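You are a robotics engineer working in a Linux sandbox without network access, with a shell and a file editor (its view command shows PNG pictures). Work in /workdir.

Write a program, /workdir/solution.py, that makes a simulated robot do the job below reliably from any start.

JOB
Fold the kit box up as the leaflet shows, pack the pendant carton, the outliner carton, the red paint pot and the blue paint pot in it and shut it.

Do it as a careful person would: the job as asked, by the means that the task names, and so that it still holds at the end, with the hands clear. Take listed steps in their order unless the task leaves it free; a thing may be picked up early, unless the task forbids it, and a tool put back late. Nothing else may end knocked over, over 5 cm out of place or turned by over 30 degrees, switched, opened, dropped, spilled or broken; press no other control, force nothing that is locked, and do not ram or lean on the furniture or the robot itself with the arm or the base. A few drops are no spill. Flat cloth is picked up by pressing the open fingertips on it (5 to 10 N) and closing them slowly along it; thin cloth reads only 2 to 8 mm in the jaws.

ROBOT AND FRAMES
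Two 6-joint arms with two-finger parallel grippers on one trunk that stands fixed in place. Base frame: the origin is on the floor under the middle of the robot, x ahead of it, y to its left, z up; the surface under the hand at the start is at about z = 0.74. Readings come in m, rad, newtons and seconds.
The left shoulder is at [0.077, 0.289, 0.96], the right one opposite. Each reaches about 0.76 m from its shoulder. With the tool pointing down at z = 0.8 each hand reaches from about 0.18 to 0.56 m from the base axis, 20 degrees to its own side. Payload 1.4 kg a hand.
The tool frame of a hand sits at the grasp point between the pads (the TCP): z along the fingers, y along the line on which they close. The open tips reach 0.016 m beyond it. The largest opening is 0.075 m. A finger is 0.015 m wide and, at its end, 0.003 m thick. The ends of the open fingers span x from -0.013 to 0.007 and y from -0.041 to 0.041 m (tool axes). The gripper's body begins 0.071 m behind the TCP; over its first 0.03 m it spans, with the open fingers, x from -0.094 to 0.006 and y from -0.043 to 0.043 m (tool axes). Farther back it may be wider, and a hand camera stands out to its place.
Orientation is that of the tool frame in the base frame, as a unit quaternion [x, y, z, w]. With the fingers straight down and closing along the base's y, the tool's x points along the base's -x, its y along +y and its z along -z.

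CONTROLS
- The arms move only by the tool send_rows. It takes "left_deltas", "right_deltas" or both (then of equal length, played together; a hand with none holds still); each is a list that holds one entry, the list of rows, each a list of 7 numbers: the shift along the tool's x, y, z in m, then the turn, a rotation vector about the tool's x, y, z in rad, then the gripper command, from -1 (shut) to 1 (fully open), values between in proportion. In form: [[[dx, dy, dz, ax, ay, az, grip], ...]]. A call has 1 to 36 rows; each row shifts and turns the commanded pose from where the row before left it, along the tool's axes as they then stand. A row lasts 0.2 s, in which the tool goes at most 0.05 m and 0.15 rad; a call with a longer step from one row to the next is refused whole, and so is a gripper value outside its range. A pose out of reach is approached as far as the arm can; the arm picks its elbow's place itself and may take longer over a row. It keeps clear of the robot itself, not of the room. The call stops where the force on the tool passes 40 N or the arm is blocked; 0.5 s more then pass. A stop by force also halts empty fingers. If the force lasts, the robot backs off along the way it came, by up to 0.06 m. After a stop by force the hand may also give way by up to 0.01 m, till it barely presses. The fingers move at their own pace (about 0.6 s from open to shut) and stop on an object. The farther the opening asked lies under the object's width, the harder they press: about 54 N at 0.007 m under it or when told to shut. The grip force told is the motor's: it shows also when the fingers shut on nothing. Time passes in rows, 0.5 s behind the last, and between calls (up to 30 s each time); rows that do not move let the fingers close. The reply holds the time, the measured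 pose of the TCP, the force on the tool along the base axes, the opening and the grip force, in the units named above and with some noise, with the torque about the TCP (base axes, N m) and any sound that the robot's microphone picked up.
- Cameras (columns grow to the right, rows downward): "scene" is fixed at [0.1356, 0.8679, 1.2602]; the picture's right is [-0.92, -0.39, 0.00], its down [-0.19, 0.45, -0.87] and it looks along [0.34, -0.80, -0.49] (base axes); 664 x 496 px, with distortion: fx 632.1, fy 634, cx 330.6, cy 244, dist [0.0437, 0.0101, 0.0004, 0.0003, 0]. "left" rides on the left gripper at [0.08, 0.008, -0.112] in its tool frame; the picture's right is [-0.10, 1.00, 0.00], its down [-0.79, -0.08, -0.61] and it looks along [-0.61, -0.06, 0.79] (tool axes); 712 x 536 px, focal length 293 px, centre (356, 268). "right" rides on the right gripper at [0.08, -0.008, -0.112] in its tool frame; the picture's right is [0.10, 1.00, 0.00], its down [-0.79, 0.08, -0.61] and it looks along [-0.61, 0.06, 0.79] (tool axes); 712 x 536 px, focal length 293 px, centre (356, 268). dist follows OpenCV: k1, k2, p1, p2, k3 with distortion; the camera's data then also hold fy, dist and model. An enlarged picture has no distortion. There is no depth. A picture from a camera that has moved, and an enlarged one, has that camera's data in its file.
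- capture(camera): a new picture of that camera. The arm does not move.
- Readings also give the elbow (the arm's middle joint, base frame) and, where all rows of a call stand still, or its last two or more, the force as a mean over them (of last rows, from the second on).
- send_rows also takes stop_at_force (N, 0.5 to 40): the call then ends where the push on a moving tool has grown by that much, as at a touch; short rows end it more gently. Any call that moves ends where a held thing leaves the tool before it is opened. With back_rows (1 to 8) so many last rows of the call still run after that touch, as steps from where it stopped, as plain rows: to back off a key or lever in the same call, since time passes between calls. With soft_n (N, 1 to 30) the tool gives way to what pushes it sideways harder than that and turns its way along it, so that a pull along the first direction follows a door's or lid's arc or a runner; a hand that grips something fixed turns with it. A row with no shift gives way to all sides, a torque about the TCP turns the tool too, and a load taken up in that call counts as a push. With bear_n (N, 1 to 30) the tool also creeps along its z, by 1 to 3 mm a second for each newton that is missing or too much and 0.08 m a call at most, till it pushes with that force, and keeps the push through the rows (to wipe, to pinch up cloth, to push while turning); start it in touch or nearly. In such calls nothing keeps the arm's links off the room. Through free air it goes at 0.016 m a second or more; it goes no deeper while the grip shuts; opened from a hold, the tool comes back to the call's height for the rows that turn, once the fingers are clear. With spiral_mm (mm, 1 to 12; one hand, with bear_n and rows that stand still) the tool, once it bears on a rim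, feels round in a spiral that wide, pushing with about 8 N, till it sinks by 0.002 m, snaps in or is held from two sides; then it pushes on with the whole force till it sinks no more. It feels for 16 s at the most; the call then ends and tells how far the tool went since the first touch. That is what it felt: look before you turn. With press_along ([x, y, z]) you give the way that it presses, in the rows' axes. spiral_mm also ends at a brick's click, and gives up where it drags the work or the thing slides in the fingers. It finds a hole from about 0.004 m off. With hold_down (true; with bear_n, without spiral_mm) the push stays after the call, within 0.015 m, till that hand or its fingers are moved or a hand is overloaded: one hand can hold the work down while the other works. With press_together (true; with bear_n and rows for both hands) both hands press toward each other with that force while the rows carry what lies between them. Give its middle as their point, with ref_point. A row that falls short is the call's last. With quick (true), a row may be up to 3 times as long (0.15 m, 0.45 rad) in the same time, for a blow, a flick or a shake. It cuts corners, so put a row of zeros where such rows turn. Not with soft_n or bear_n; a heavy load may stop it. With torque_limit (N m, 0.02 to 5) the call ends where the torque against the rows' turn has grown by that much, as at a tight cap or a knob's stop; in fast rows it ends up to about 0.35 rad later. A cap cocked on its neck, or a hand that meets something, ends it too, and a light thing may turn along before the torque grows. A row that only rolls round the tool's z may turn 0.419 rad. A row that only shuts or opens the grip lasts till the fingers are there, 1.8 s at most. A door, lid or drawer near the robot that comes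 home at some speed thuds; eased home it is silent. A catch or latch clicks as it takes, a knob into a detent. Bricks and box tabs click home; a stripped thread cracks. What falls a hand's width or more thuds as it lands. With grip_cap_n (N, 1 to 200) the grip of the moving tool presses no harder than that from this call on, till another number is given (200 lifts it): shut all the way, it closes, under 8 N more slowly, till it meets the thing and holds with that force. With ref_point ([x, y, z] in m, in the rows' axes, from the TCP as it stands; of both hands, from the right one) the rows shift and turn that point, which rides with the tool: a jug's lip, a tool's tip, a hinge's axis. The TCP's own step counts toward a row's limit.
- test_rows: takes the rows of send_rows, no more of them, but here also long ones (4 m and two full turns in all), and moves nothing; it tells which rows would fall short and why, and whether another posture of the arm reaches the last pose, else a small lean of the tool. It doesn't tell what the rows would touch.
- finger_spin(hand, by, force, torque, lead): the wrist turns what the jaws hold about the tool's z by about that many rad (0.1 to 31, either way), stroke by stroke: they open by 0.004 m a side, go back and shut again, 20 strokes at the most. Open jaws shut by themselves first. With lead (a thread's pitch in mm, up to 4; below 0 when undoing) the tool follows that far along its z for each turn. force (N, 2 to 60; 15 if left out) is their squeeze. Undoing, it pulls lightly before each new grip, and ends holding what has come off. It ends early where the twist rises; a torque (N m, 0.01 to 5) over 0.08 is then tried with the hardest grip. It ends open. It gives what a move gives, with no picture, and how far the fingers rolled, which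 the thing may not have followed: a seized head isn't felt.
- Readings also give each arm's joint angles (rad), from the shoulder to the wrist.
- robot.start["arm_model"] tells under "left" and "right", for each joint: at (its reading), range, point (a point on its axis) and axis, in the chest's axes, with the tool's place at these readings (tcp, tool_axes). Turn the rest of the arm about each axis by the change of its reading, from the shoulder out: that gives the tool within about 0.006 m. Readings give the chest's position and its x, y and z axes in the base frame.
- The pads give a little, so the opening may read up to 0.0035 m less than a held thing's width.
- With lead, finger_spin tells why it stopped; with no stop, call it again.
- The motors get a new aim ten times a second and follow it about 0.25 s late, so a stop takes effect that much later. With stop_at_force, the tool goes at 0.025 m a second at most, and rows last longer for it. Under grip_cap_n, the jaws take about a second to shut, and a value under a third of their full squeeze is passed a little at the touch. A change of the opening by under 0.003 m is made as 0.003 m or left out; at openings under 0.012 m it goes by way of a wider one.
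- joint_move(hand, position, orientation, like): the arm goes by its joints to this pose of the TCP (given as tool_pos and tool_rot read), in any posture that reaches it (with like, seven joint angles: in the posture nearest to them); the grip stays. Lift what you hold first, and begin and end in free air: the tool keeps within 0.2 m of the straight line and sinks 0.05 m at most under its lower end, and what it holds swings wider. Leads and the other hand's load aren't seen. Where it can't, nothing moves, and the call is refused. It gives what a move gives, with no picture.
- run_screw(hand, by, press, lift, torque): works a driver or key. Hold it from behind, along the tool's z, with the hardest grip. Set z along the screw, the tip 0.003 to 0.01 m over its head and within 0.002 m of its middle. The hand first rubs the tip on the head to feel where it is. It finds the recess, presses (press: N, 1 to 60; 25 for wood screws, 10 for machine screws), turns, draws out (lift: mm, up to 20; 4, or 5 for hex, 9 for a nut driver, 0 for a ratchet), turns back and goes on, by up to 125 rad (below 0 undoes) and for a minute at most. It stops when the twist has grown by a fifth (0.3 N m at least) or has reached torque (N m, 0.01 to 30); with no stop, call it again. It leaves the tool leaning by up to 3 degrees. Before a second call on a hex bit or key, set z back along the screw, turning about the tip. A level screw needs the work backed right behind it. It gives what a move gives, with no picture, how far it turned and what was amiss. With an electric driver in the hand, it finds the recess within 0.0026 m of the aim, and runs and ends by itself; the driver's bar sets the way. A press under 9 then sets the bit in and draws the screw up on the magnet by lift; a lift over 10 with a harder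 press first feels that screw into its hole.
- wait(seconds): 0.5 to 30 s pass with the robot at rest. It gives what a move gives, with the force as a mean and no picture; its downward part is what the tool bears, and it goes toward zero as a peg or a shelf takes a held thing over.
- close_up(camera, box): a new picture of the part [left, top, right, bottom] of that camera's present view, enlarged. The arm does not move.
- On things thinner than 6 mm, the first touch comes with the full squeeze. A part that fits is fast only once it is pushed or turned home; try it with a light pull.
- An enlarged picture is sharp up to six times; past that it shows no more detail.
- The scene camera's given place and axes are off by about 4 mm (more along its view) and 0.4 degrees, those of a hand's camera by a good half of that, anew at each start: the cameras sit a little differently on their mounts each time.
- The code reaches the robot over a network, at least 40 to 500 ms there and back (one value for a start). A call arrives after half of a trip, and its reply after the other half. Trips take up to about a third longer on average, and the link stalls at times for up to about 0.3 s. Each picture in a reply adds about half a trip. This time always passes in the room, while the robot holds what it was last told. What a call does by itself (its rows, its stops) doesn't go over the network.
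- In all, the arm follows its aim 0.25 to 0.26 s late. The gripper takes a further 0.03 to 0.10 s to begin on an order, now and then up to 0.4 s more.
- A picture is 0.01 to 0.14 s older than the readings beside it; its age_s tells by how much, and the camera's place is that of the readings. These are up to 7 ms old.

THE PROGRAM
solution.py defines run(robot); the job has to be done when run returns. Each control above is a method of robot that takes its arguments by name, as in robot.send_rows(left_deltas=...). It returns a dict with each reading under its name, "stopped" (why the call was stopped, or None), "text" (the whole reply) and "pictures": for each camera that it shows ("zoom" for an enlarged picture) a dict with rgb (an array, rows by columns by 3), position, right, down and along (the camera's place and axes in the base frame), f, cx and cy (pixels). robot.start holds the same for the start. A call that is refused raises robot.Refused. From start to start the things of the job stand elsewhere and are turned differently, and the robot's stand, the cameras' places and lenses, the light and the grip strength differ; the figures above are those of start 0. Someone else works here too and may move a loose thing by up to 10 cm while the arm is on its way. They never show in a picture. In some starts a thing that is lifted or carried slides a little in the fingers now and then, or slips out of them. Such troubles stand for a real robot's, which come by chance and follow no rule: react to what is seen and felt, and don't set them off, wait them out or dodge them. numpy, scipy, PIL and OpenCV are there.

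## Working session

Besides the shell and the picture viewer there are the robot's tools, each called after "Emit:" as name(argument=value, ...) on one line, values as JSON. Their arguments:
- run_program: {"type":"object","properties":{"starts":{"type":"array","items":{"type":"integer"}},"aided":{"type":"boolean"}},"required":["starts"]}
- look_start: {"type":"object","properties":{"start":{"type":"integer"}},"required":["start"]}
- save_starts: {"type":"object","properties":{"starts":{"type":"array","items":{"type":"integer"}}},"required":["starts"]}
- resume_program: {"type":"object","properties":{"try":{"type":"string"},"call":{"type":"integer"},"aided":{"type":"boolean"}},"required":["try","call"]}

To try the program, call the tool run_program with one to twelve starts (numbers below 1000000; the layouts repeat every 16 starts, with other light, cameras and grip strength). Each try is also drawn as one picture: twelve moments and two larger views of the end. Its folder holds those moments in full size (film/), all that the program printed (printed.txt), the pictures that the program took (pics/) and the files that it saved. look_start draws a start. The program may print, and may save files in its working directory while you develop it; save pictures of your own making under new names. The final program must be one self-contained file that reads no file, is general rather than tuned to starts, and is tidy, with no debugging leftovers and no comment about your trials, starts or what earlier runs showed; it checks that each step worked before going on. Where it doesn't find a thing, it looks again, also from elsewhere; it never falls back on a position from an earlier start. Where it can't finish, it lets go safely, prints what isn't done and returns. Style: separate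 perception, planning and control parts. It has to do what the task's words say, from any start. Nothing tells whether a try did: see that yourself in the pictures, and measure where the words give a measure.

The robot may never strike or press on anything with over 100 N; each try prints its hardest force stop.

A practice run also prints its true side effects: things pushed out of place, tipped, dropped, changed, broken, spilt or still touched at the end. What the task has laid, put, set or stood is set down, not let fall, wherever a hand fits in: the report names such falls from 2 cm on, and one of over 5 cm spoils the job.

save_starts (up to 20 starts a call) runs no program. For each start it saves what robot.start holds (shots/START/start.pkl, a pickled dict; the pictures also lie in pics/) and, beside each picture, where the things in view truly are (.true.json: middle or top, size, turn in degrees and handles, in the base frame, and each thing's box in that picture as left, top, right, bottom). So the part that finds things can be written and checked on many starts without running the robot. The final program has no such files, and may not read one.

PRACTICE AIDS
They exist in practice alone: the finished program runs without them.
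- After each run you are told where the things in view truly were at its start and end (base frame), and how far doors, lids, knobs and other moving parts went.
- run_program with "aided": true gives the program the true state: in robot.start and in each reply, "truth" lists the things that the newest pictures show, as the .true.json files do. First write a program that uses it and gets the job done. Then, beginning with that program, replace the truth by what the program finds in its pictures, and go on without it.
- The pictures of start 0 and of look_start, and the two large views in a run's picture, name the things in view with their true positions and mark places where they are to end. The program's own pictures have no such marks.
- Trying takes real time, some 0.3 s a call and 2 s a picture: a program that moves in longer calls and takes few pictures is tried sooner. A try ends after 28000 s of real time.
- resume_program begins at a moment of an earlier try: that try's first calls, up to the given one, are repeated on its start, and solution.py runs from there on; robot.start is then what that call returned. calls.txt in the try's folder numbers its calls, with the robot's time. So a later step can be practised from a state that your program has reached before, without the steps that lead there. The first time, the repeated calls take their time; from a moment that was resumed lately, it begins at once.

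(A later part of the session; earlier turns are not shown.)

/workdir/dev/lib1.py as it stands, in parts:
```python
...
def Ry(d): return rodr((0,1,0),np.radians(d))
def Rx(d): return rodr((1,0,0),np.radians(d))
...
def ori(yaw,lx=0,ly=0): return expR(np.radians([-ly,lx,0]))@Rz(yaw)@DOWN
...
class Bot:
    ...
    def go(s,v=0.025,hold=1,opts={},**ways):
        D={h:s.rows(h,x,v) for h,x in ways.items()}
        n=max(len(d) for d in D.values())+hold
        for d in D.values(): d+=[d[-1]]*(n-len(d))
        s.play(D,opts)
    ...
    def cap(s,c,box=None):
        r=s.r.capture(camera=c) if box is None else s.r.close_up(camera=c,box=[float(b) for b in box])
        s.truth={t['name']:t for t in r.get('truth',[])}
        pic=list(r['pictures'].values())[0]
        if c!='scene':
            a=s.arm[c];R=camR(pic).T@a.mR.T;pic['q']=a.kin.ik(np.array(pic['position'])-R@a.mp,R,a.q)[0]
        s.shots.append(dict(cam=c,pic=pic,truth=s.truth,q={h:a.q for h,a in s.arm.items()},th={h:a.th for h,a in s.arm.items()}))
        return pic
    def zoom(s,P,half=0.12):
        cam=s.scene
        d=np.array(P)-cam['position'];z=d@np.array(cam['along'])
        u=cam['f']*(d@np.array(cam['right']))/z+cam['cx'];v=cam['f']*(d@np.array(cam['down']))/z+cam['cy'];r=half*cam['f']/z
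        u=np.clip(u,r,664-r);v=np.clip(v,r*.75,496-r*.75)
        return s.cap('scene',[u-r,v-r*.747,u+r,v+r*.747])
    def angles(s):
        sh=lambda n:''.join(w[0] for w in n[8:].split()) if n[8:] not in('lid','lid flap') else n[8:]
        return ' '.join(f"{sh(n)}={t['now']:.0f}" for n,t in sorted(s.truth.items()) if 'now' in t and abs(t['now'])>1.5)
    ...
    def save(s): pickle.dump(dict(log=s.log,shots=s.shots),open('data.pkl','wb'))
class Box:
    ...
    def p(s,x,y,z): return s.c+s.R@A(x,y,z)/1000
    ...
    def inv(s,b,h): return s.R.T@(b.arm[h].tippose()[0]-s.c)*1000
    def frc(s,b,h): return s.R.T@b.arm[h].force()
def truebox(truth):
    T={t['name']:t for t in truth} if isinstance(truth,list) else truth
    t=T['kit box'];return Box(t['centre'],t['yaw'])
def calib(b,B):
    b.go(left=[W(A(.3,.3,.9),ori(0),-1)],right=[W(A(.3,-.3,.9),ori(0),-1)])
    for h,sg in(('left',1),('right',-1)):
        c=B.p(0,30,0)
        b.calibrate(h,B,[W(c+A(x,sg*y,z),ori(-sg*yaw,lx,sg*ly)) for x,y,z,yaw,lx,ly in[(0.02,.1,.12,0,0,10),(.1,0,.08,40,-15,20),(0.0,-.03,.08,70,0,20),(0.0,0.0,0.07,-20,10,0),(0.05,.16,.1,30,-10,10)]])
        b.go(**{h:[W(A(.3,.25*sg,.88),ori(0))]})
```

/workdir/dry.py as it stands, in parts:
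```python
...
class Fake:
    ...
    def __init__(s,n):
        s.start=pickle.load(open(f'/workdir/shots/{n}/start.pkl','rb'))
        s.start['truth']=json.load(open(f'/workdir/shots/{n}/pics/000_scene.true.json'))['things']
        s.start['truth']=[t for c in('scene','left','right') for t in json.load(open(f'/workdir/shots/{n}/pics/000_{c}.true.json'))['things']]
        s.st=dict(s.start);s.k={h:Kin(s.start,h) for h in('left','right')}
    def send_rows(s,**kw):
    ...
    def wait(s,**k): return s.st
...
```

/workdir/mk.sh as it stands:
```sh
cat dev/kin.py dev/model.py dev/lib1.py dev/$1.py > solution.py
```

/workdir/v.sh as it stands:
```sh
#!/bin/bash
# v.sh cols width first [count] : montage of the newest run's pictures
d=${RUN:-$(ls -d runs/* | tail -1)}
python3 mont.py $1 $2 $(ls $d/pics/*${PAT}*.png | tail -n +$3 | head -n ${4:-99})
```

```bash
cd /workdir; cat dev/kin.py dev/model.py
```

```text
import numpy as np
from scipy.spatial.transform import Rotation as Rot
def rodr(a,t):
    x,y,z=a;c=np.cos(t);s=np.sin(t);C=1-c
    return np.array([[c+x*x*C,x*y*C-z*s,x*z*C+y*s],[y*x*C+z*s,c+y*y*C,y*z*C-x*s],[z*x*C-y*s,z*y*C+x*s,c+z*z*C]])
def logR(R):
    v=np.array([R[2,1]-R[1,2],R[0,2]-R[2,0],R[1,0]-R[0,1]])/2;s=np.linalg.norm(v);c=(np.trace(R)-1)/2
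    if s<1e-6: return v if c>0 else Rot.from_matrix(R).as_rotvec()
    return v*np.arctan2(s,c)/s
IDX=[0,1,3,4,5,6]
class Kin:
    def __init__(s,start,h):
        m=start['arm_model'][h];c=np.array([0,0,0.96])
        s.at=np.array(m['at'])[IDX];s.lim=np.array(m['range'])[IDX];s.pt=np.array(m['point'])[IDX]+c
        s.ax=np.array(m['axis'])[IDX];s.ax/=np.linalg.norm(s.ax,axis=1)[:,None]
        s.p0=np.array(m['tcp'])+c;s.R0=Rot.from_matrix(np.array(m['tool_axes']).T).as_matrix()
    def fk(s,q,full=False):
        R=np.eye(3);t=np.zeros(3);ax=[];pt=[]
        for i in range(6):
            ax.append(R@s.ax[i]);pt.append(R@s.pt[i]+t)
            Ri=rodr(s.ax[i],q[i]-s.at[i]);t=R@(s.pt[i]-Ri@s.pt[i])+t;R=R@Ri
        p=R@s.p0+t
        if not full: return p,R@s.R0
        ax=np.array(ax);pt=np.array(pt)
        return p,R@s.R0,np.vstack([np.cross(ax,p-pt).T,ax.T]),pt
    def ik(s,p,R,q=None,n=40):
        q=s.at.copy() if q is None else np.array(q)
        for _ in range(n):
            p1,R1,J,_=s.fk(q,True);e=np.r_[p-p1,logR(R@R1.T)]
            if np.abs(e).max()<1e-5: break
            d=np.linalg.solve(J.T@J+1e-5*np.eye(6),J.T@e);q=q+d*min(1,0.4/np.abs(d).max())
        return q,(np.min(np.minimum(q-s.lim[:,0],s.lim[:,1]-q)) if np.abs(e).max()<1e-3 else -9)
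import numpy as np, cv2
THICK=3.0
def mirror(poly): return [(-x,y) for x,y in poly[::-1]]
def sym(half): return half+mirror(half)
def make_panels():
    P={'base':(None,(0,0),(1,0),sym([(76.5,-81.5),(76.5,81.5)])),
       'front':('base',(0,-81.5),(-1,0),sym([(77.5,-134.5),(77.5,-81.5)])),
       'top':('front',(0,-134.5),(-1,0),sym([(73.5,-141.3),(73.5,-134.5)])),
       'inner':('top',(0,-141.3),(-1,0),sym([(24,-191),(25.5,-194),(58,-194),(59.5,-191),(70.5,-191),(73.5,-141.3)])),
       'back':('base',(0,81.5),(1,0),sym([(76.5,81.5),(76.5,134.5)])),
       'lid':('back',(0,134.5),(1,0),sym([(72.3,134.5),(72.3,288)])),
       'flap':('lid',(0,288),(1,0),sym([(67,288),(56,331)]))}
    ear=[(79.7,78.2),(127.7,78.2),(127.7,119),(118,137),(79.7,137)]
    for s,k in((1,'+'),(-1,'-')):
        m=(lambda p:p) if s>0 else mirror
        P['side'+k]=('base',(76.5*s,0),(0,-s),m([(76.5,-78.2),(129.5,-78.2),(129.5,78.2),(76.5,78.2)]))
        P['bear'+k]=('side'+k,(0,78.2),(1,0),m(ear))
        P['fear'+k]=('side'+k,(0,-78.2),(-1,0),m([(x,-y) for x,y in ear[::-1]]))
        P['wing'+k]=('lid',(72*s,0),(0,-s),m([(72,138.5),(81,140),(90,146),(99,156),(108,170),(117,189),(117,262),(72,279)]))
    return P
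PANELS=make_panels()
def frames(ang):
    "flat coordinates (mm, z from the card's mid-plane) -> box frame (mm, z from the table)"
    T={}
    for n,(par,piv,ax,poly) in PANELS.items():
        if par is None: T[n]=(np.eye(3),np.array([0,0,THICK/2]));continue
        R=rodr(np.array([*ax,0.]),np.radians(ang.get(n,0)));p=np.array([*piv,0.]);Rp,tp=T[par]
        T[n]=(Rp@R,Rp@(p-R@p)+tp)
    return T
def inside(poly,x,y):
    poly=np.asarray(poly,float);a=poly;b=np.roll(poly,-1,0)
    x=x[:,None];y=y[:,None]
    with np.errstate(divide='ignore',invalid='ignore'):
        c=((a[:,1]>y)!=(b[:,1]>y))&(x<(b[:,0]-a[:,0])*(y-a[:,1])/(b[:,1]-a[:,1])+a[:,0])
    return c.sum(1)%2==1
def outline_samples(step=4.):
    P=[];N=[];W=[]
    for n,(_,_,_,poly) in PANELS.items():
        a=np.array(poly,float);b=np.roll(a,-1,0)
        for p,q in zip(a,b):
            L=np.linalg.norm(q-p);k=int(L/step)
            if k<1: continue
            t=(q-p)/L
            for u in (np.arange(k)+.5)/k: P.append(p+(q-p)*u);N.append([t[1],-t[0]]);W.append(n)
    P=np.array(P);N=np.array(N);W=np.array(W);keep=np.ones(len(P),bool)
    for d in(1.5,4,7):
        Q=P+d*N
        for n,v in PANELS.items(): keep&=~inside(v[3],Q[:,0],Q[:,1])
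    return P[keep],N[keep],W[keep]
OUT=outline_samples()
def cardness(rgb):
    f=cv2.GaussianBlur(rgb.astype(np.float32),(0,0),0.8)
    r,g,b=f[...,0],f[...,1],f[...,2]
    return (r-b)/(r+b+12),f.mean(-1)
def sample(im,uv):
    return cv2.remap(im,uv[...,0].astype(np.float32),uv[...,1].astype(np.float32),cv2.INTER_LINEAR,borderValue=np.nan)
def fit_flat(pic,Rc,tc,verbose=False):
    "Rc,tc: box mm -> camera"
    c,lum=cardness(pic['rgb']);f=pic['f'];cc=np.array([pic['cx'],pic['cy']])
    P,N,_=OUT;R0,t0=Rc,tc;x=np.zeros(6)
    def pr(X): return X[:,:2]/X[:,2:]*f+cc
    for rad in(40,30,20,14,10,6,4,3,3):
        eye=-Rc.T@tc;z=np.where(((eye[:2]-P)*N).sum(1)>0,0.3,3.)
        X=np.c_[P,z]@Rc.T+tc;ok=X[:,2]>30;X=X[ok]
        T=np.c_[-N[:,1],N[:,0],0*z][ok]@Rc.T;uv=pr(X);t=pr(X+T)-uv;t/=np.linalg.norm(t,axis=1)[:,None]
        n=np.c_[-t[:,1],t[:,0]];n*=np.sign(((pr(X+np.c_[N,0*z][ok]@Rc.T)-uv)*n).sum(1))[:,None]
        s=np.arange(-rad-3,rad+3.1,0.5);U=uv[:,None]+s[None,:,None]*n[:,None]
        C=sample(c,U);Lm=sample(lum,U)
        G=np.nan_to_num(C[:,:-6]-C[:,6:],nan=-1)
        good=(C[:,:-6]>0.08)&(np.nan_to_num(Lm[:,6:])>0.5*np.nanmedian(lum[c>0.15]))
        G=np.where(good,G,0);ss=s[3:-3]
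        j=np.argmax(G*np.exp(-0.5*(ss/rad)**2),1);i=np.arange(len(j));g=G[i,j]
        jj=np.clip(j[:,None]+np.arange(-3,4),0,len(ss)-1);ww=np.maximum(G[i[:,None],jj]-0.5*g[:,None],0)+1e-9
        d=(ss[jj]*ww).sum(1)/ww.sum(1);m=g>0.1
        X=X[m];n=n[m];d=d[m]
        a=np.c_[n*f/X[:,2:],-(n*X[:,:2]).sum(1)*f/X[:,2]**2]
        J=np.c_[np.cross(X,a),a];w=np.ones(len(d));dx=np.zeros(6)
        pw=np.array([1/.05]*3+[1/10.]*3)**2*(max(rad/3,1))**2*3
        for _ in range(6):
            w=1/(1+((d-J@dx)/(rad/5))**2)
            H=J.T@(J*w[:,None])+np.diag(pw);dx=np.linalg.solve(H,J.T@(w*d)-pw*x)
        x+=dx;dR=Rot.from_rotvec(dx[:3]).as_matrix();Rc=dR@Rc;tc=dR@tc+dx[3:]
    r=d-J@dx
    return Rc,tc,dict(n=int((np.abs(r)<1).sum()),tot=len(r),rms=np.sqrt((w*r*r).sum()/w.sum()),H=H,X=(X-(tc-dx[3:]))@Rc,uv=pr(X)+n*d[:,None],nrm=n,w=w)
def draw(pic,Rc,tc,ang={}):
    im=pic['rgb'].copy()
    for n,(R,t) in frames(ang).items():
        X=(np.c_[PANELS[n][3],np.full(len(PANELS[n][3]),1.5)]@R.T+t)@Rc.T+tc
        for a,b in zip(X,np.roll(X,-1,0)):
            if min(a[2],b[2])>20:
                u,v=[tuple(((p[:2]/p[2]*pic['f']+[pic['cx'],pic['cy']])*16).astype(int).tolist()) for p in(a,b)]
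                cv2.line(im,u,v,(0,255,0),1,cv2.LINE_AA,4)
    return im
```

```bash
cd /workdir; cat dev/lib1.py dev/e5.py
```

```text
import pickle, time
np.set_printoptions(precision=1,suppress=True,linewidth=200)
def A(*x): return np.array(x,float)
def Rz(d): return rodr((0,0,1),np.radians(d))
def Ry(d): return rodr((0,1,0),np.radians(d))
def Rx(d): return rodr((1,0,0),np.radians(d))
def expR(v):
    a=np.linalg.norm(v);return np.eye(3) if a<1e-12 else rodr(v/a,a)
DOWN=np.diag([-1.,1,-1])
def ori(yaw,lx=0,ly=0): return expR(np.radians([-ly,lx,0]))@Rz(yaw)@DOWN
KP=A(80,80,80,10,10,10);TIP=A(0,0,0.0155)
CALSIG=np.r_[np.radians([1,1,1,2.5,2.5,2.5]),[.002]*3,[.003,.003,.004],[.005]*3,[.002,.002,.002],[.01,.01,.004]]
class Arm:
    def __init__(s,start,h):
        s.h=h;s.kin=Kin(start,h);s.th=np.zeros(len(CALSIG));s.band=A(.006,.017,.016,.011,.012,.012)
        s.q=s.kin.at.copy();s.qc=s.q.copy();s.qt=s.q.copy();s.dir=np.zeros(6);s.F=np.zeros(3);s.tip=TIP
        s.g=float(np.clip(2*start[h+'_opening']/0.075-1,-1,1));s.trim=np.zeros(6)
        c=start['pictures'][h];s.mR=s.kin.R0.T@camR(c).T;s.mp=s.kin.R0.T@(c['position']-s.kin.p0)
    def true(s,q,th=None):
        th=s.th if th is None else th
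        p,R,J,pt=s.kin.fk(q,True)
        g=np.einsum('ij,ij->i',J[3:].T,np.cross(p+R@[-.044,0,-.1]-pt,[0,0,-9.]))
        p,R=s.kin.fk(q+th[:6]+g*A(0,0,0,.012,.012,0))
        p=p+R@th[6:9];B=expR(th[18:21]);c=A(.35,0,.74)
        return B@(p-c)+c+th[15:18],B@R
    def cam(s,q,th=None):
        th=s.th if th is None else th
        p,R=s.true(q,th);return p+R@(s.mp+th[9:12]*0),R@expR(th[12:15])@s.mR
    def solve(s,p,R,q):
        q=np.array(q)
        for _ in range(4):
            p1,R1=s.true(q);p0,R0=s.kin.fk(q)
            if np.linalg.norm(p-p1)<1e-4 and np.linalg.norm(logR(R@R1.T))<1e-3: break
            q,m=s.kin.ik(p+p0-p1,R@R1.T@R0,q)
        return q
    def tippose(s,q=None):
        p,R=s.true(s.q if q is None else q);return p+R@s.tip,R
    def force(s):
        "estimate of the force that the tip exerts"
        p,R,J,_=s.kin.fk(s.q,True);Jt=J[:3]+np.cross(J[3:].T,R@s.tip).T
        tau=KP*(s.qc-s.q-s.band*s.dir);w=1/(KP*s.band)
        return np.linalg.lstsq(Jt.T*w[:,None],tau*w,rcond=None)[0]
def camR(c): return Rot.from_matrix(np.array([c['right'],c['down'],c['along']])).as_matrix()
class W:
    def __init__(s,p=None,R=None,g=None,F=(0,0,0),v=None,tip=None,n=0): s.p,s.R,s.g,s.F,s.v,s.tip,s.n=p,R,g,np.array(F,float),v,tip,n
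class Bot:
    def __init__(s,robot,start=None):
        s.r=robot;s.last=robot.start;start=start or robot.start;s.log=[];s.shots=[];s.truth={}
        s.arm={h:Arm(start,h) for h in('left','right')};s.scene=start['pictures']['scene'];s.views=[]
    def rows(s,h,way,v):
        a=s.arm[h];out=[];q=a.qt;F=a.F;g=a.g;d=a.dir.copy();anchor=q.copy()
        for w in way:
            if w.tip is not None: a.tip=np.array(w.tip)
            p,R=a.tippose(q)
            p1=p if w.p is None else w.p;R1=R if w.R is None else w.R;g=g if w.g is None else w.g;vv=w.v or v
            r=logR(R.T@R1);n=max(1,w.n,int(np.ceil(max(np.linalg.norm(p1-p)/vv,np.linalg.norm(r)/min(0.11,vv*8),np.linalg.norm(w.F-F)/2.5)-1e-3)))
            for i in range(1,n+1):
                Ri=R@expR(r*i/n);q=a.solve(p+(p1-p)*i/n-Ri@a.tip,Ri,q)
                pp,RR,J,_=a.kin.fk(q,True);Jt=J[:3]+np.cross(J[3:].T,RR@a.tip).T
                if np.linalg.norm(a.tippose(q)[0]-(p+(p1-p)*i/n))>1e-3: s.save();raise RuntimeError(f'unreach {h} {p1*1000} {np.degrees(q)}')
                mv=q-anchor;d=np.clip(d+mv/0.002,-1,1);anchor=q.copy()
                qc=q+0.85*a.band*d+Jt.T@(F+(w.F-F)*i/n)/KP+a.trim
                if np.min(np.minimum(qc-a.kin.lim[:,0],a.kin.lim[:,1]-qc))<0.02 or qc[2]<0.35: s.save();raise RuntimeError(f'limit {h} {p1*1000} {np.degrees(qc)}')
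                out.append((qc,g,q,d.copy(),F+(w.F-F)*i/n))
            F=w.F
        return out
    def go(s,v=0.025,hold=1,opts={},**ways):
        D={h:s.rows(h,x,v) for h,x in ways.items()}
        n=max(len(d) for d in D.values())+hold
        for d in D.values(): d+=[d[-1]]*(n-len(d))
        s.play(D,opts)
    def play(s,D,opts={}):
        seq=[];cur={h:s.arm[h].qc for h in D}
        for i in range(len(next(iter(D.values())))):
            k=1
            for h in D:
                (p,R),(p1,R1)=s.arm[h].kin.fk(cur[h]),s.arm[h].kin.fk(D[h][i][0])
                k=max(k,int(max(np.linalg.norm(p1-p)/0.048,np.linalg.norm(logR(R.T@R1))/0.145))+1)
            for j in range(1,k+1): seq.append({h:(cur[h]+(D[h][i][0]-cur[h])*j/k,)+D[h][i][1:] for h in D})
            cur={h:D[h][i][0] for h in D}
        for i in range(0,len(seq),36):
            kw={}
            for h in D:
                a=s.arm[h];rows=[];p,R=a.kin.fk(a.qc)
                for x in seq[i:i+36]:
                    a.qc,a.g,a.qt,a.dir,a.F=x[h];p1,R1=a.kin.fk(a.qc)
                    rows.append([*map(float,R.T@(p1-p)),*map(float,logR(R.T@R1)),float(a.g)]);p,R=p1,R1
                kw[h+'_deltas']=[rows]
            s.take(s.r.send_rows(**kw,**opts))
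            if s.last['stopped']: print('STOP',s.last['stopped']);s.save();raise RuntimeError('stop')
    def take(s,r):
        s.last=r
        for h,a in s.arm.items(): a.q=np.array(r[h+'_joint angles'])[IDX]
        s.log.append(({h:(a.qc,a.qt,a.dir,a.F) for h,a in s.arm.items()},{k:v for k,v in r.items() if k not in('pictures','truth','text')}))
        for k in r:
            if not k.startswith(('left_','right_','chest','left joints','right joints')) and k not in('stopped','text','time_s','truth','pictures'): print('  !',len(s.log),k,r[k])
    def cap(s,c,box=None):
        r=s.r.capture(camera=c) if box is None else s.r.close_up(camera=c,box=[float(b) for b in box])
        s.truth={t['name']:t for t in r.get('truth',[])}
        pic=list(r['pictures'].values())[0]
        if c!='scene':
            a=s.arm[c];R=camR(pic).T@a.mR.T;pic['q']=a.kin.ik(np.array(pic['position'])-R@a.mp,R,a.q)[0]
        s.shots.append(dict(cam=c,pic=pic,truth=s.truth,q={h:a.q for h,a in s.arm.items()},th={h:a.th for h,a in s.arm.items()}))
        return pic
    def zoom(s,P,half=0.12):
        cam=s.scene
        d=np.array(P)-cam['position'];z=d@np.array(cam['along'])
        u=cam['f']*(d@np.array(cam['right']))/z+cam['cx'];v=cam['f']*(d@np.array(cam['down']))/z+cam['cy'];r=half*cam['f']/z
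        u=np.clip(u,r,664-r);v=np.clip(v,r*.75,496-r*.75)
        return s.cap('scene',[u-r,v-r*.747,u+r,v+r*.747])
    def angles(s):
        sh=lambda n:''.join(w[0] for w in n[8:].split()) if n[8:] not in('lid','lid flap') else n[8:]
        return ' '.join(f"{sh(n)}={t['now']:.0f}" for n,t in sorted(s.truth.items()) if 'now' in t and abs(t['now'])>1.5)
    def calibrate(s,h,B,poses):
        a=s.arm[h];obs=[]
        for w in poses:
            s.go(**{h:[w]},hold=2);pic=s.cap(h);pc,C=a.cam(pic['q'])
            Rc,tc,info=fit_flat(pic,C.T@B.R,C.T@(B.c-pc)*1000)
            if info['n']<80: continue
            C=B.R@Rc.T;obs.append((pic['q'],B.c-C@tc/1000,C))
            def res(th):
                out=[th/CALSIG]
                for q,p,C in obs:
                    p1,C1=a.cam(q,th);out+=[(p1+C1[:,2]*.18-p-C[:,2]*.18)/.001,logR(C1@C.T)/.005]
                return np.concatenate(out)
            for _ in range(2):
                r=res(a.th);J=np.array([(res(a.th+e*1e-5)-r)/1e-5 for e in np.eye(len(a.th))]).T
                a.th=a.th-np.linalg.lstsq(J,r,rcond=None)[0]
    def save(s): pickle.dump(dict(log=s.log,shots=s.shots),open('data.pkl','wb'))
class Box:
    def __init__(s,c,yaw): s.c=A(c[0],c[1],0.74);s.R=Rz(yaw)
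    def p(s,x,y,z): return s.c+s.R@A(x,y,z)/1000
    def w(s,x,y,z,R,g=None,F=(0,0,0),**k): return W(s.p(x,y,z),s.R@R,g,s.R@A(*F),**k)
    def inv(s,b,h): return s.R.T@(b.arm[h].tippose()[0]-s.c)*1000
    def frc(s,b,h): return s.R.T@b.arm[h].force()
def truebox(truth):
    T={t['name']:t for t in truth} if isinstance(truth,list) else truth
    t=T['kit box'];return Box(t['centre'],t['yaw'])
def calib(b,B):
    b.go(left=[W(A(.3,.3,.9),ori(0),-1)],right=[W(A(.3,-.3,.9),ori(0),-1)])
    for h,sg in(('left',1),('right',-1)):
        c=B.p(0,30,0)
        b.calibrate(h,B,[W(c+A(x,sg*y,z),ori(-sg*yaw,lx,sg*ly)) for x,y,z,yaw,lx,ly in[(0.02,.1,.12,0,0,10),(.1,0,.08,40,-15,20),(0.0,-.03,.08,70,0,20),(0.0,0.0,0.07,-20,10,0),(0.05,.16,.1,30,-10,10)]])
        b.go(**{h:[W(A(.3,.25*sg,.88),ori(0))]})
def run(robot):
    b=Bot(robot);B=truebox(robot.start['truth']);calib(b,B)
    RL=ori(-30,-10,30);y=-10
    def look(t='',c='right'):
        b.cap(c);print(t,B.inv(b,'right'),B.frc(b,'right'),b.angles(),b.truth['kit box']['centre'][:2],b.truth['kit box']['yaw'])
    hold=lambda f:[B.w(-45,35,3,RL,F=(f,0,-22))]
    b.go(left=[B.w(-45,35,40,RL),B.w(-45,35,10,RL),B.w(-45,35,3,RL,v=.004),B.w(-45,35,3,RL,F=(0,0,-22))])
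    phi,f=8,7
    RR=Rx(30)@Ry(phi)@ori(90)
    b.go(right=[B.w(140,y,40,RR,1,tip=(.004,-.0375,.0155)),B.w(140,y,10,RR),B.w(138,y,0,RR,v=.004),B.w(138,y,0,RR,F=(0,0,-1.5))])
    b.go(right=[B.w(130,y,0,RR,F=(-2,0,-1)),B.w(130,y,0,RR,F=(-f,0,-1)),B.w(130,y,0,RR,F=(-f,0,0))],left=hold(3),v=0.004);look()
    def arc(a,r=53,f=7,u=2): return B.w(76.5+r*np.cos(np.radians(a)),y,r*np.sin(np.radians(a)),RR,F=(-f,0,u))
    for a,f,u in ((10,7,2),(20,7,2),(30,6,2),(45,4,2)):
        b.go(right=[arc(a,53,f,u)],v=0.003);look(a)
    b.go(right=[arc(70,45,2,0)],left=hold(0),v=0.005);look(70)
    b.go(right=[arc(90,38,2,0)],v=0.005);look(90)
    b.go(right=[B.w(125,y,35,RR)],v=0.01);look('rel')
    robot.wait(seconds=20);look('wait')
    b.zoom(B.p(0,0,0),.2)
    b.save()
```

View /workdir/start0/pics/000_scene.png

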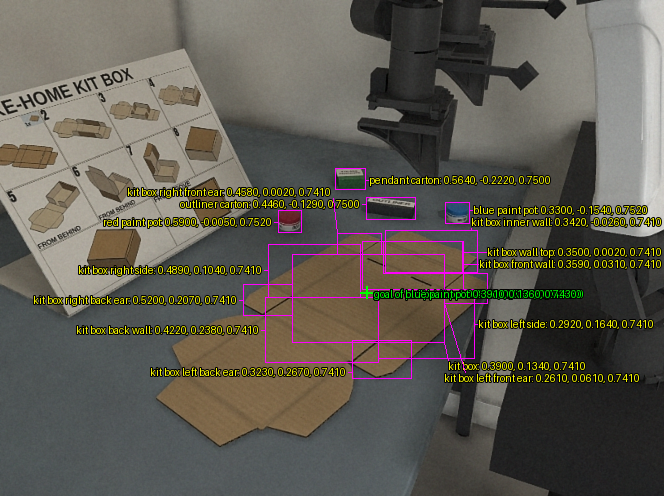

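```bash
cd /workdir; cut -c1-260 runs/013_start9/printed.txt | head -20; cut -c1-150 runs/013_start9/calls.txt | head -40; ls pics runs/00[1-4]*/pics | head -60
```

```text
  ! 14 left hand out of reach, approached as far as the arm can row 18 (row 18: the arm would meet the robot's body; short by 0.004 m and 0.017 rad)
 [128.1 -12.4   2.1] [-6.6  0.5 -1.4]  [0.353, 0.034] 2.0
10 [127.5 -12.5   5.7] [-7.1 -0.   2.1] rs=3 [0.353, 0.034] 2.0
20 [125.4 -15.9  10.1] [-7.4  0.2  3.3] rs=8 [0.351, 0.033] 1.0
30 [123.5 -19.5  14.9] [-6.6  0.7  3.9] rs=12 [0.349, 0.031] 0.0
45 [84.4 -8.8 27.4] [-0.4 -0.6  4.4]  [0.348, 0.031] -1.0
70 [ 72.1 -13.2  29.9] [ 0.1 -0.4  1.7]  [0.348, 0.031] -1.0
90 [ 59.2 -16.2  28.7] [-0.1  0.3  0. ]  [0.348, 0.03] -1.0
rel [124.7  -6.7  39.8] [ 0.5 -0.  -1.5]  [0.348, 0.03] -1.0
wait [124.7  -6.7  39.8] [ 0.5 -0.  -1.5]  [0.349, 0.03] -1.0
1 3.2 s send_rows
2 5.6 s send_rows
3 5.7 s capture
4 8.2 s send_rows
5 8.3 s capture
6 10.4 s send_rows
7 10.5 s capture
8 14.7 s send_rows
9 14.8 s capture
10 17.7 s send_rows
11 17.8 s capture
12 20.0 s send_rows
13 23.4 s send_rows
14 23.5 s capture
15 26.0 s send_rows
16 26.1 s capture
17 28.2 s send_rows
18 28.3 s capture
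19 32.7 s send_rows
20 32.8 s capture
21 35.7 s send_rows
22 35.8 s capture
23 38.4 s send_rows
24 42.6 s send_rows
25 48.0 s send_rows
26 50.0 s send_rows
27 50.1 s capture
28 51.8 s send_rows
29 51.9 s capture
30 53.5 s send_rows
31 53.6 s capture
32 55.3 s send_rows
33 55.4 s capture
34 57.2 s send_rows
35 57.3 s capture
36 59.2 s send_rows
37 59.3 s capture
38 61.0 s send_rows
39 61.0 s capture
40 62.9 s send_rows
pics:

runs/002_start1/pics:
000_left.json
000_left.png
000_right.json
000_right.png
000_scene.json
000_scene.png
001_zoom.json
001_zoom.png
002_zoom.json
002_zoom.png
003_zoom.json
003_zoom.png
004_zoom.json
004_zoom.png
005_zoom.json
005_zoom.png
006_zoom.json
006_zoom.png

runs/003_start7/pics:
000_left.json
000_left.png
000_right.json
000_right.png
000_scene.json
000_scene.png
001_zoom.json
001_zoom.png
002_zoom.json
002_zoom.png
003_zoom.json
003_zoom.png
004_zoom.json
004_zoom.png
005_zoom.json
005_zoom.png
006_zoom.json
006_zoom.png
007_zoom.json
007_zoom.png
008_zoom.json
008_zoom.png
009_zoom.json
009_zoom.png

runs/004_start7/pics:
000_left.json
000_left.png
000_right.json
000_right.png
000_scene.json
000_scene.png
052_left.json
052_left.png
```

```bash
cd /workdir; RUN=runs/002_start1 PAT=zoom ./v.sh 3 560 1 6; cat mont.py
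```

```text
import sys,glob
from PIL import Image, ImageDraw
def mont(files,cols,w,out='/tmp/m.png'):
    ims=[Image.open(f).convert('RGB') for f in files]
    h=int(w*0.75)
    rows=(len(ims)+cols-1)//cols
    M=Image.new('RGB',(w*cols,h*rows))
    for i,im in enumerate(ims):
        im=im.resize((w,h),Image.LANCZOS)
        ImageDraw.Draw(im).text((3,3),'/'.join(files[i].split('/')[-1:]),fill=(255,255,0))
        M.paste(im,((i%cols)*w,(i//cols)*h))
    M.save(out)
if __name__=='__main__':
    mont(sys.argv[3:],int(sys.argv[1]),int(sys.argv[2]))
```

View /tmp/m.png

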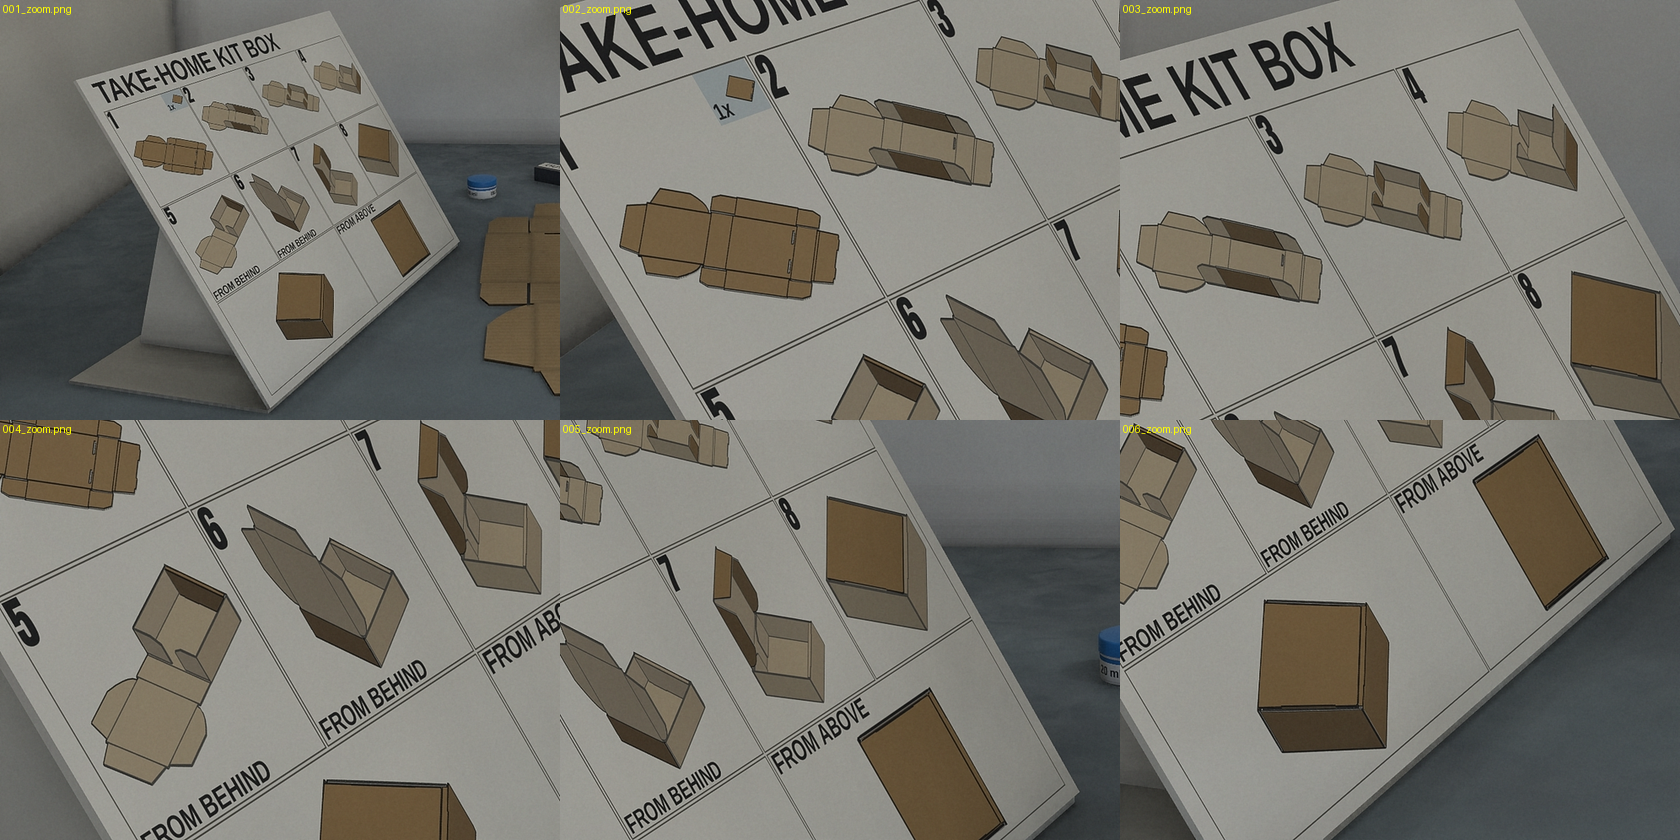

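```bash
cd /workdir; python3 - <<'E'
import re
s=open('dev/lib1.py').read()
s=s.replace("def calib(b,B):","def calib(b,B,hands=('left','right')):")
s=s.replace("    for h,sg in(('left',1),('right',-1)):\n        c=B.p(0,30,0)","    for h,sg in(('left',1),('right',-1)):\n        if h not in hands: continue\n        c=B.p(0,30,0)")
s=s.replace("if s.last['stopped']: print('STOP',s.last['stopped']);s.save();raise RuntimeError('stop')","if s.last['stopped']: print('STOP',s.last['text'][:400]);s.save();raise RuntimeError('stop')")
open('dev/lib1.py','w').write(s)
E
cat > dev/e6.py <<'E'
def run(robot):
    b=Bot(robot);B=truebox(robot.start['truth']);calib(b,B,['right'])
    y=-10;lean=25
    def look(t='',c='right'):
        b.cap(c);print(t,B.inv(b,'right'),B.frc(b,'right'),'op %.1f %.1f'%(b.last['right_opening']*1e3,b.last['right_gripper_force']),b.angles(),b.truth['kit box']['centre'],b.truth['kit box']['yaw'])
    RR=lambda a:Ry(-a)@Rx(lean)@ori(90)
    G=lambda w:2*w/75-1
    w=lambda a,z=3,F=0,**k:B.w(66,y,z,RR(a),F=(0,0,-F),**k)
    a0=0
    b.go(right=[w(-2,40,g=G(70),tip=(.006,.033,.0155))])
    for amax in(30,45,60):
        B=truebox(b.truth) if 'kit box' in b.truth else B
        b.go(right=[w(a0-2,10,g=G(70)),w(a0-2,3,v=.004),w(a0-2,3,12)]);look('down')
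        b.go(right=[w(a0-2,3,12,g=-1,n=6)],opts=dict(grip_cap_n=10));look('grip')
        for a in np.linspace(a0,amax,4)[1:]:
            b.go(right=[w(a,3,12)],v=.008);look(a)
        b.zoom(B.p(80,0,30),.13)
        b.go(right=[w(amax,3,12,g=1,n=4)]);look('open')
        b.go(right=[w(amax-10,3,5),w(amax-10,3,0)]);look('back')
        a0=b.truth['kit box right side']['now']*.85
    robot.wait(seconds=20);look('wait')
    b.zoom(B.p(0,0,0),.2)
    b.save()
E
./mk.sh e6; sed -i "s/s.st=dict(s.start);s.k=/s.st=dict(s.start);s.st['truth']=s.start['truth']+[dict(name='kit box right side',now=10)];s.k=/" dry.py; python3 dry.py 9
```

```text
dry ok
```

Emit:
run_program(starts=[9], aided=true)

```text
start 9: the program crashed; ended at 65 s after 40 calls; force stops 0; side effects: kit box is still touched; picture: runs/014_start9/film.png
truly, at the start (base frame, m): kit box middle [0.352, 0.036, 0.741], turned 2.0 degrees; pendant carton middle [0.513, -0.124, 0.75], turned -108.0 degrees; kit box inside top [0.352, 0.038, 0.743], turned 2.0 degrees; outliner carton middle [0.46, -0.248, 0.75], turned 120.0 degrees; red paint pot middle [0.482, -0.34, 0.752], turned 46.0 degrees; blue paint pot middle [0.301, -0.224, 0.752], turned -71.0 degrees; kit box left side middle [0.249, 0.033, 0.741], turned to -0.0 degrees (shut 90.0, open 0.0); kit box left front ear middle [0.252, -0.075, 0.741], turned to -0.0 degrees (shut 90.0, open 0.0); kit box front wall middle [0.355, -0.072, 0.741], turned to -0.0 degrees (shut 90.0, open 0.0); kit box left back ear middle [0.246, 0.14, 0.741], turned to 0.0 degrees (shut 90.0, open 0.0); kit box back wall middle [0.348, 0.144, 0.741], turned to -0.0 degrees (shut 90.0, open 0.0); kit box wall top middle [0.356, -0.102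, 0.741], turned to -0.0 degrees (shut 90.0, open 0.0); kit box inner wall middle [0.357, -0.132, 0.741], turned to -0.0 degrees (shut 90.0, open 0.0); kit box right side middle [0.455, 0.039, 0.741], turned to -0.0 degrees (shut 90.0, open 0.0); kit box right front ear middle [0.458, -0.068, 0.741], turned to -0.0 degrees (shut 90.0, open 0.0); kit box right back ear middle [0.451, 0.147, 0.741], turned to 0.0 degrees (shut 90.0, open 0.0)
truly, at the end (base frame, m): kit box middle [0.36, 0.029, 0.741], turned 2.0 degrees; pendant carton middle [0.513, -0.124, 0.75], turned -108.0 degrees; kit box inside top [0.36, 0.03, 0.743], turned 2.0 degrees; outliner carton middle [0.46, -0.248, 0.75], turned 120.0 degrees; red paint pot middle [0.482, -0.34, 0.752], turned 46.0 degrees; blue paint pot middle [0.301, -0.224, 0.752], turned -71.0 degrees; kit box right side middle [0.463, 0.033, 0.743], turned to 2.4 degrees (shut 90.0, open 0.0); kit box right front ear middle [0.468, -0.075, 0.743], turned to 0.0 degrees (shut 90.0, open 0.0); kit box right back ear middle [0.459, 0.14, 0.743], turned to 0.0 degrees (shut 90.0, open 0.0); kit box front wall middle [0.365, -0.08, 0.742], turned to 0.0 degrees (shut 90.0, open 0.0); kit box back wall middle [0.356, 0.137, 0.741], turned to 0.0 degrees (shut 90.0, open 0.0); kit box wall top middle [0.366, -0.11, 0.742], turned to 0.0 degrees (shut 90.0, open 0.0); kit box inner wall middle [0.367, -0.139, 0.742], turned to 0.0 degrees (shut 90.0, open 0.0); kit box lid flap middle [0.348, 0.338, 0.742], turned to 0.0 degrees (shut 90.0, open 0.0); kit box left lid wing middle [0.259, 0.239, 0.742], turned to 0.0 degrees (shut 90.0, open 0.0); kit box left side middle [0.257, 0.024, 0.742], turned to 0.0 degrees (shut 90.0,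 open 0.0)
truly, parts that move: kit box left side turns from 90 (shut) to 0 (open) degrees: -0 at the start, -0 to -0 on the way, 0 at the end; kit box left front ear turns from 90 (shut) to 0 (open) degrees: -0 at the start, -0 to -0 on the way, -0 at the end; kit box front wall turns from 90 (shut) to 0 (open) degrees: -0 at the start, -0 to 0.1 on the way, 0 at the end; kit box left back ear turns from 90 (shut) to 0 (open) degrees: 0 at the start, 0 to 0 on the way, 0 at the end; kit box back wall turns from 90 (shut) to 0 (open) degrees: -0 at the start, -0 to 0.2 on the way, 0 at the end; kit box wall top turns from 90 (shut) to 0 (open) degrees: -0 at the start, -0 to -0 on the way, 0 at the end; kit box inner wall turns from 90 (shut) to 0 (open) degrees: -0 at the start, -0 to -0 on the way, 0 at the end; kit box right side turns from 90 (shut) to 0 (open) degrees: -0 at the start, -0 to 14.4 on the way, 2.4 at the end
down [ 65.7 -12.5   1.9] [ -0.    0.  -11.1] op 70.1 0.1  [0.352, 0.036, 0.741] 2.0
grip [ 65.5 -12.3   2. ] [ -0.   -0.  -11.2] op 64.8 8.8  [0.353, 0.036, 0.741] 2.0
10.0 [ 64.9 -12.1   1.9] [ -0.1   0.  -12.3] op 62.6 7.4 rs=14 [0.353, 0.036, 0.741] 2.0
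20.0 [ 58.7 -13.6  -2.1] [ -0.1  -0.4 -11. ] op 41.2 0.0 rs=2 [0.356, 0.035, 0.741] 2.0
30.0 [ 52.7 -16.6 -10.5] [-0.5 -1.  -9.3] op 14.3 0.1 rs=2 [0.36, 0.034, 0.741] 3.0
open [ 74.5 -16.2   2.3] [ -2.7  -0.1 -10.9] op 73.8 0.1 rs=2 [0.359, 0.033, 0.741] 2.0
back [ 71.5 -12.6   5.4] [-0.8  0.2 -0.1] op 74.5 0.2 rs=2 [0.354, 0.035, 0.741] 2.0
down [ 67.6 -12.1   1.7] [ -0.5  -0.1 -11.5] op 71.4 0.0 rs=2 [0.354, 0.035, 0.741] 2.0
grip [ 65.5 -11.3   1.6] [ -0.1  -0.1 -11.6] op 66.6 6.2 rs=2 [0.355, 0.035, 0.741] 2.0
16.246666666666666 [ 60.8 -10.7   0.6] [  0.3  -0.2 -11.8] op 53.6 0.2 rs=2 [0.355, 0.034, 0.741] 2.0
30.623333333333335 [ 50.9 -13.7  -9.5] [  0.1  -1.  -10.3] op 19.9 0.0 rs=2 [0.36, 0.033, 0.741] 2.0
45.0 [ 45.2 -19.8 -22. ] [-0.9 -1.7 -7.4] op 0.0 35.6 rs=2 [0.36, 0.028, 0.741] 2.0
  ! 21 stops so far 1
  ! 21 stopped in row 5 (right hand) the arm was blocked (hand on something outside); the commanded pose is now the measured one
STOP time_s: 64.5
left_tool_pos: [0.2964, 0.3008, 0.9104]
left_tool_rot: [0.0, 1.0, -0.002, -0.006]
left_contact_force: [-0.3, -0.1, -0.3]
left_mean force: [-0.89, -0.48, 1.1]
left_wrist_torque: [0.06, 0.02, 0.01]
left_opening: 0.0
left_gripper_force: 39.0
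left_joint angles: [-0.005, 0.084, 0.0, 2.021, 1.051, 1.567, -0.005]
left_elbow: [0.1021, 0.3001, 1.2229]
right_tool_pos: [0.4398, 0.0224, 0.7814]
r
Traceback (most recent call last):
  File "solution.py", line 288, in run
    b.go(right=[w(amax,3,12,g=1,n=4)]);look('open')
    ~~~~^^^^^^^^^^^^^^^^^^^^^^^^^^^^^^
  File "solution.py", line 196, in go
    s.play(D,opts)
    ~~~~~~^^^^^^^^
  File "solution.py", line 215, in play
    if s.last['stopped']: print('STOP',s.last['text'][:400]);s.save();raise RuntimeError('stop')
                                                                      ^^^^^^^^^^^^^^^^^^^^^^^^^^
RuntimeError: stop
```

```bash
cd /workdir; ls runs/014_start9/pics/*.png | tr '\n' ' '; ./v.sh 3 600 9 6
```

```text
runs/014_start9/pics/000_left.png runs/014_start9/pics/000_right.png runs/014_start9/pics/000_scene.png runs/014_start9/pics/004_right.png runs/014_start9/pics/006_right.png runs/014_start9/pics/008_right.png runs/014_start9/pics/011_right.png runs/014_start9/pics/014_right.png runs/014_start9/pics/019_right.png runs/014_start9/pics/022_right.png runs/014_start9/pics/024_right.png runs/014_start9/pics/026_right.png runs/014_start9/pics/029_right.png runs/014_start9/pics/030_zoom.png runs/014_start9/pics/032_right.png runs/014_start9/pics/034_right.png runs/014_start9/pics/037_right.png runs/014_start9/pics/040_right.png runs/014_start9/pics/042_right.png runs/014_start9/pics/044_right.png runs/014_start9/pics/047_right.png runs/014_start9/pics/048_zoom.png 
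```

View /tmp/m.png

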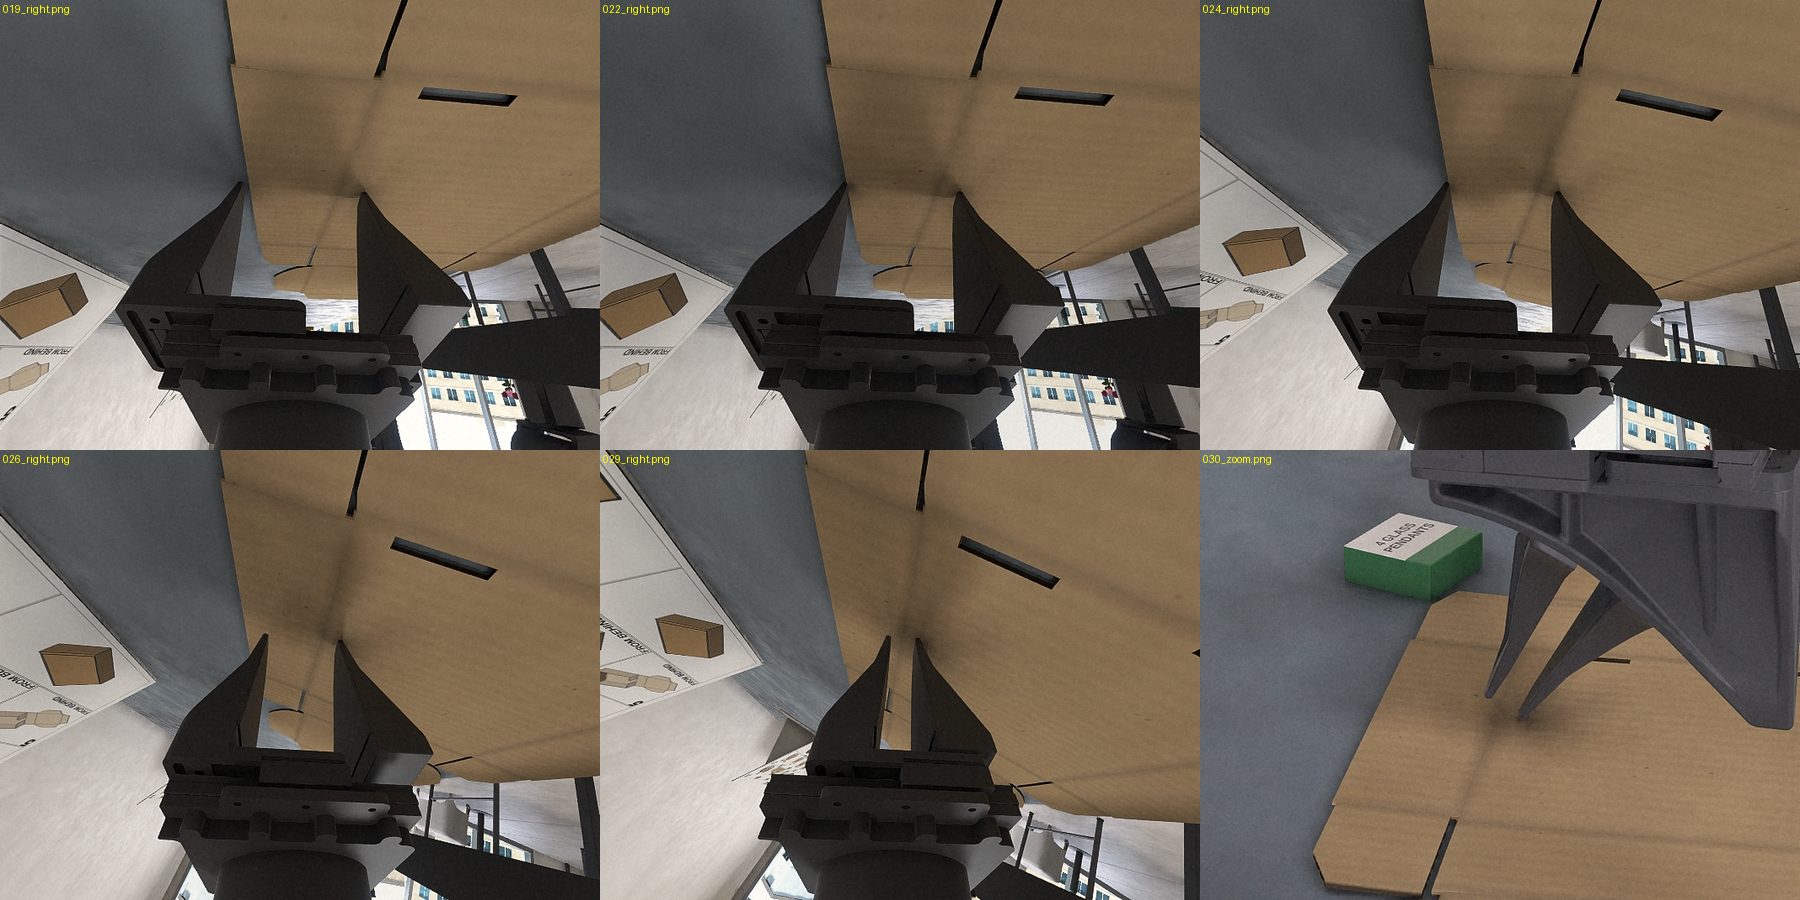

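```bash
cd /workdir; python3 - <<'E'
s=open('dev/lib1.py').read()
s=s.replace("if s.last['stopped']: print('STOP',s.last['text'][:400]);s.save();raise RuntimeError('stop')",
"""if s.last['stopped']:
                print('STOP',s.last['stopped'])
                for h in D:
                    a=s.arm[h]
                    if h in s.last['text'].split('stopped in row')[-1][:20]: a.qc=a.q.copy();a.qt=a.q.copy();a.dir=0*a.dir;a.F=0*a.F
                return""")
open('dev/lib1.py','w').write(s)
E
cat > dev/e6.py <<'E'
def run(robot):
    b=Bot(robot);B=truebox(robot.start['truth']);calib(b,B,['right'])
    y=-10
    def look(t='',c='right'):
        b.cap(c);print(t,B.inv(b,'right'),B.frc(b,'right'),'op %.1f %.1f'%(b.last['right_opening']*1e3,b.last['right_gripper_force']),b.angles(),b.truth['kit box']['centre'],b.truth['kit box']['yaw'])
    RR=lambda a:Ry(-a)@Rx(lean)@ori(90)
    G=lambda w:2*w/75-1
    w=lambda a,z=3,F=0,**k:B.w(64,y,z,RR(a),F=(0,0,-F),**k)
    for lean,cap,press,amax in((10,15,20,20),(10,15,20,30),(10,15,20,40),(10,15,20,55)):
        B=truebox(b.truth) if 'kit box' in b.truth else B
        b.go(right=[w(-3.5,40,g=G(72),tip=(.006,.034,.0155))])
        b.go(right=[w(-3.5,10),w(-3.5,3,v=.004),w(-3.5,3,press)]);look('down')
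        b.go(right=[w(-3.5,3,press,g=-1,n=6)],opts=dict(grip_cap_n=cap));look('grip')
        for a in(amax/2,amax):
            b.go(right=[w(a,3,press)],v=.012);look(a)
        b.go(right=[w(amax,3,5),w(amax,3,5,g=1,n=3),w(amax-10,3,0),w(amax-10,30)]);look('open')
        if b.truth['kit box right side']['now']>25: break
    robot.wait(seconds=20);look('wait')
    b.zoom(B.p(0,0,0),.2)
    b.save()
E
./mk.sh e6; python3 dry.py 9
```

```text
dry ok
```

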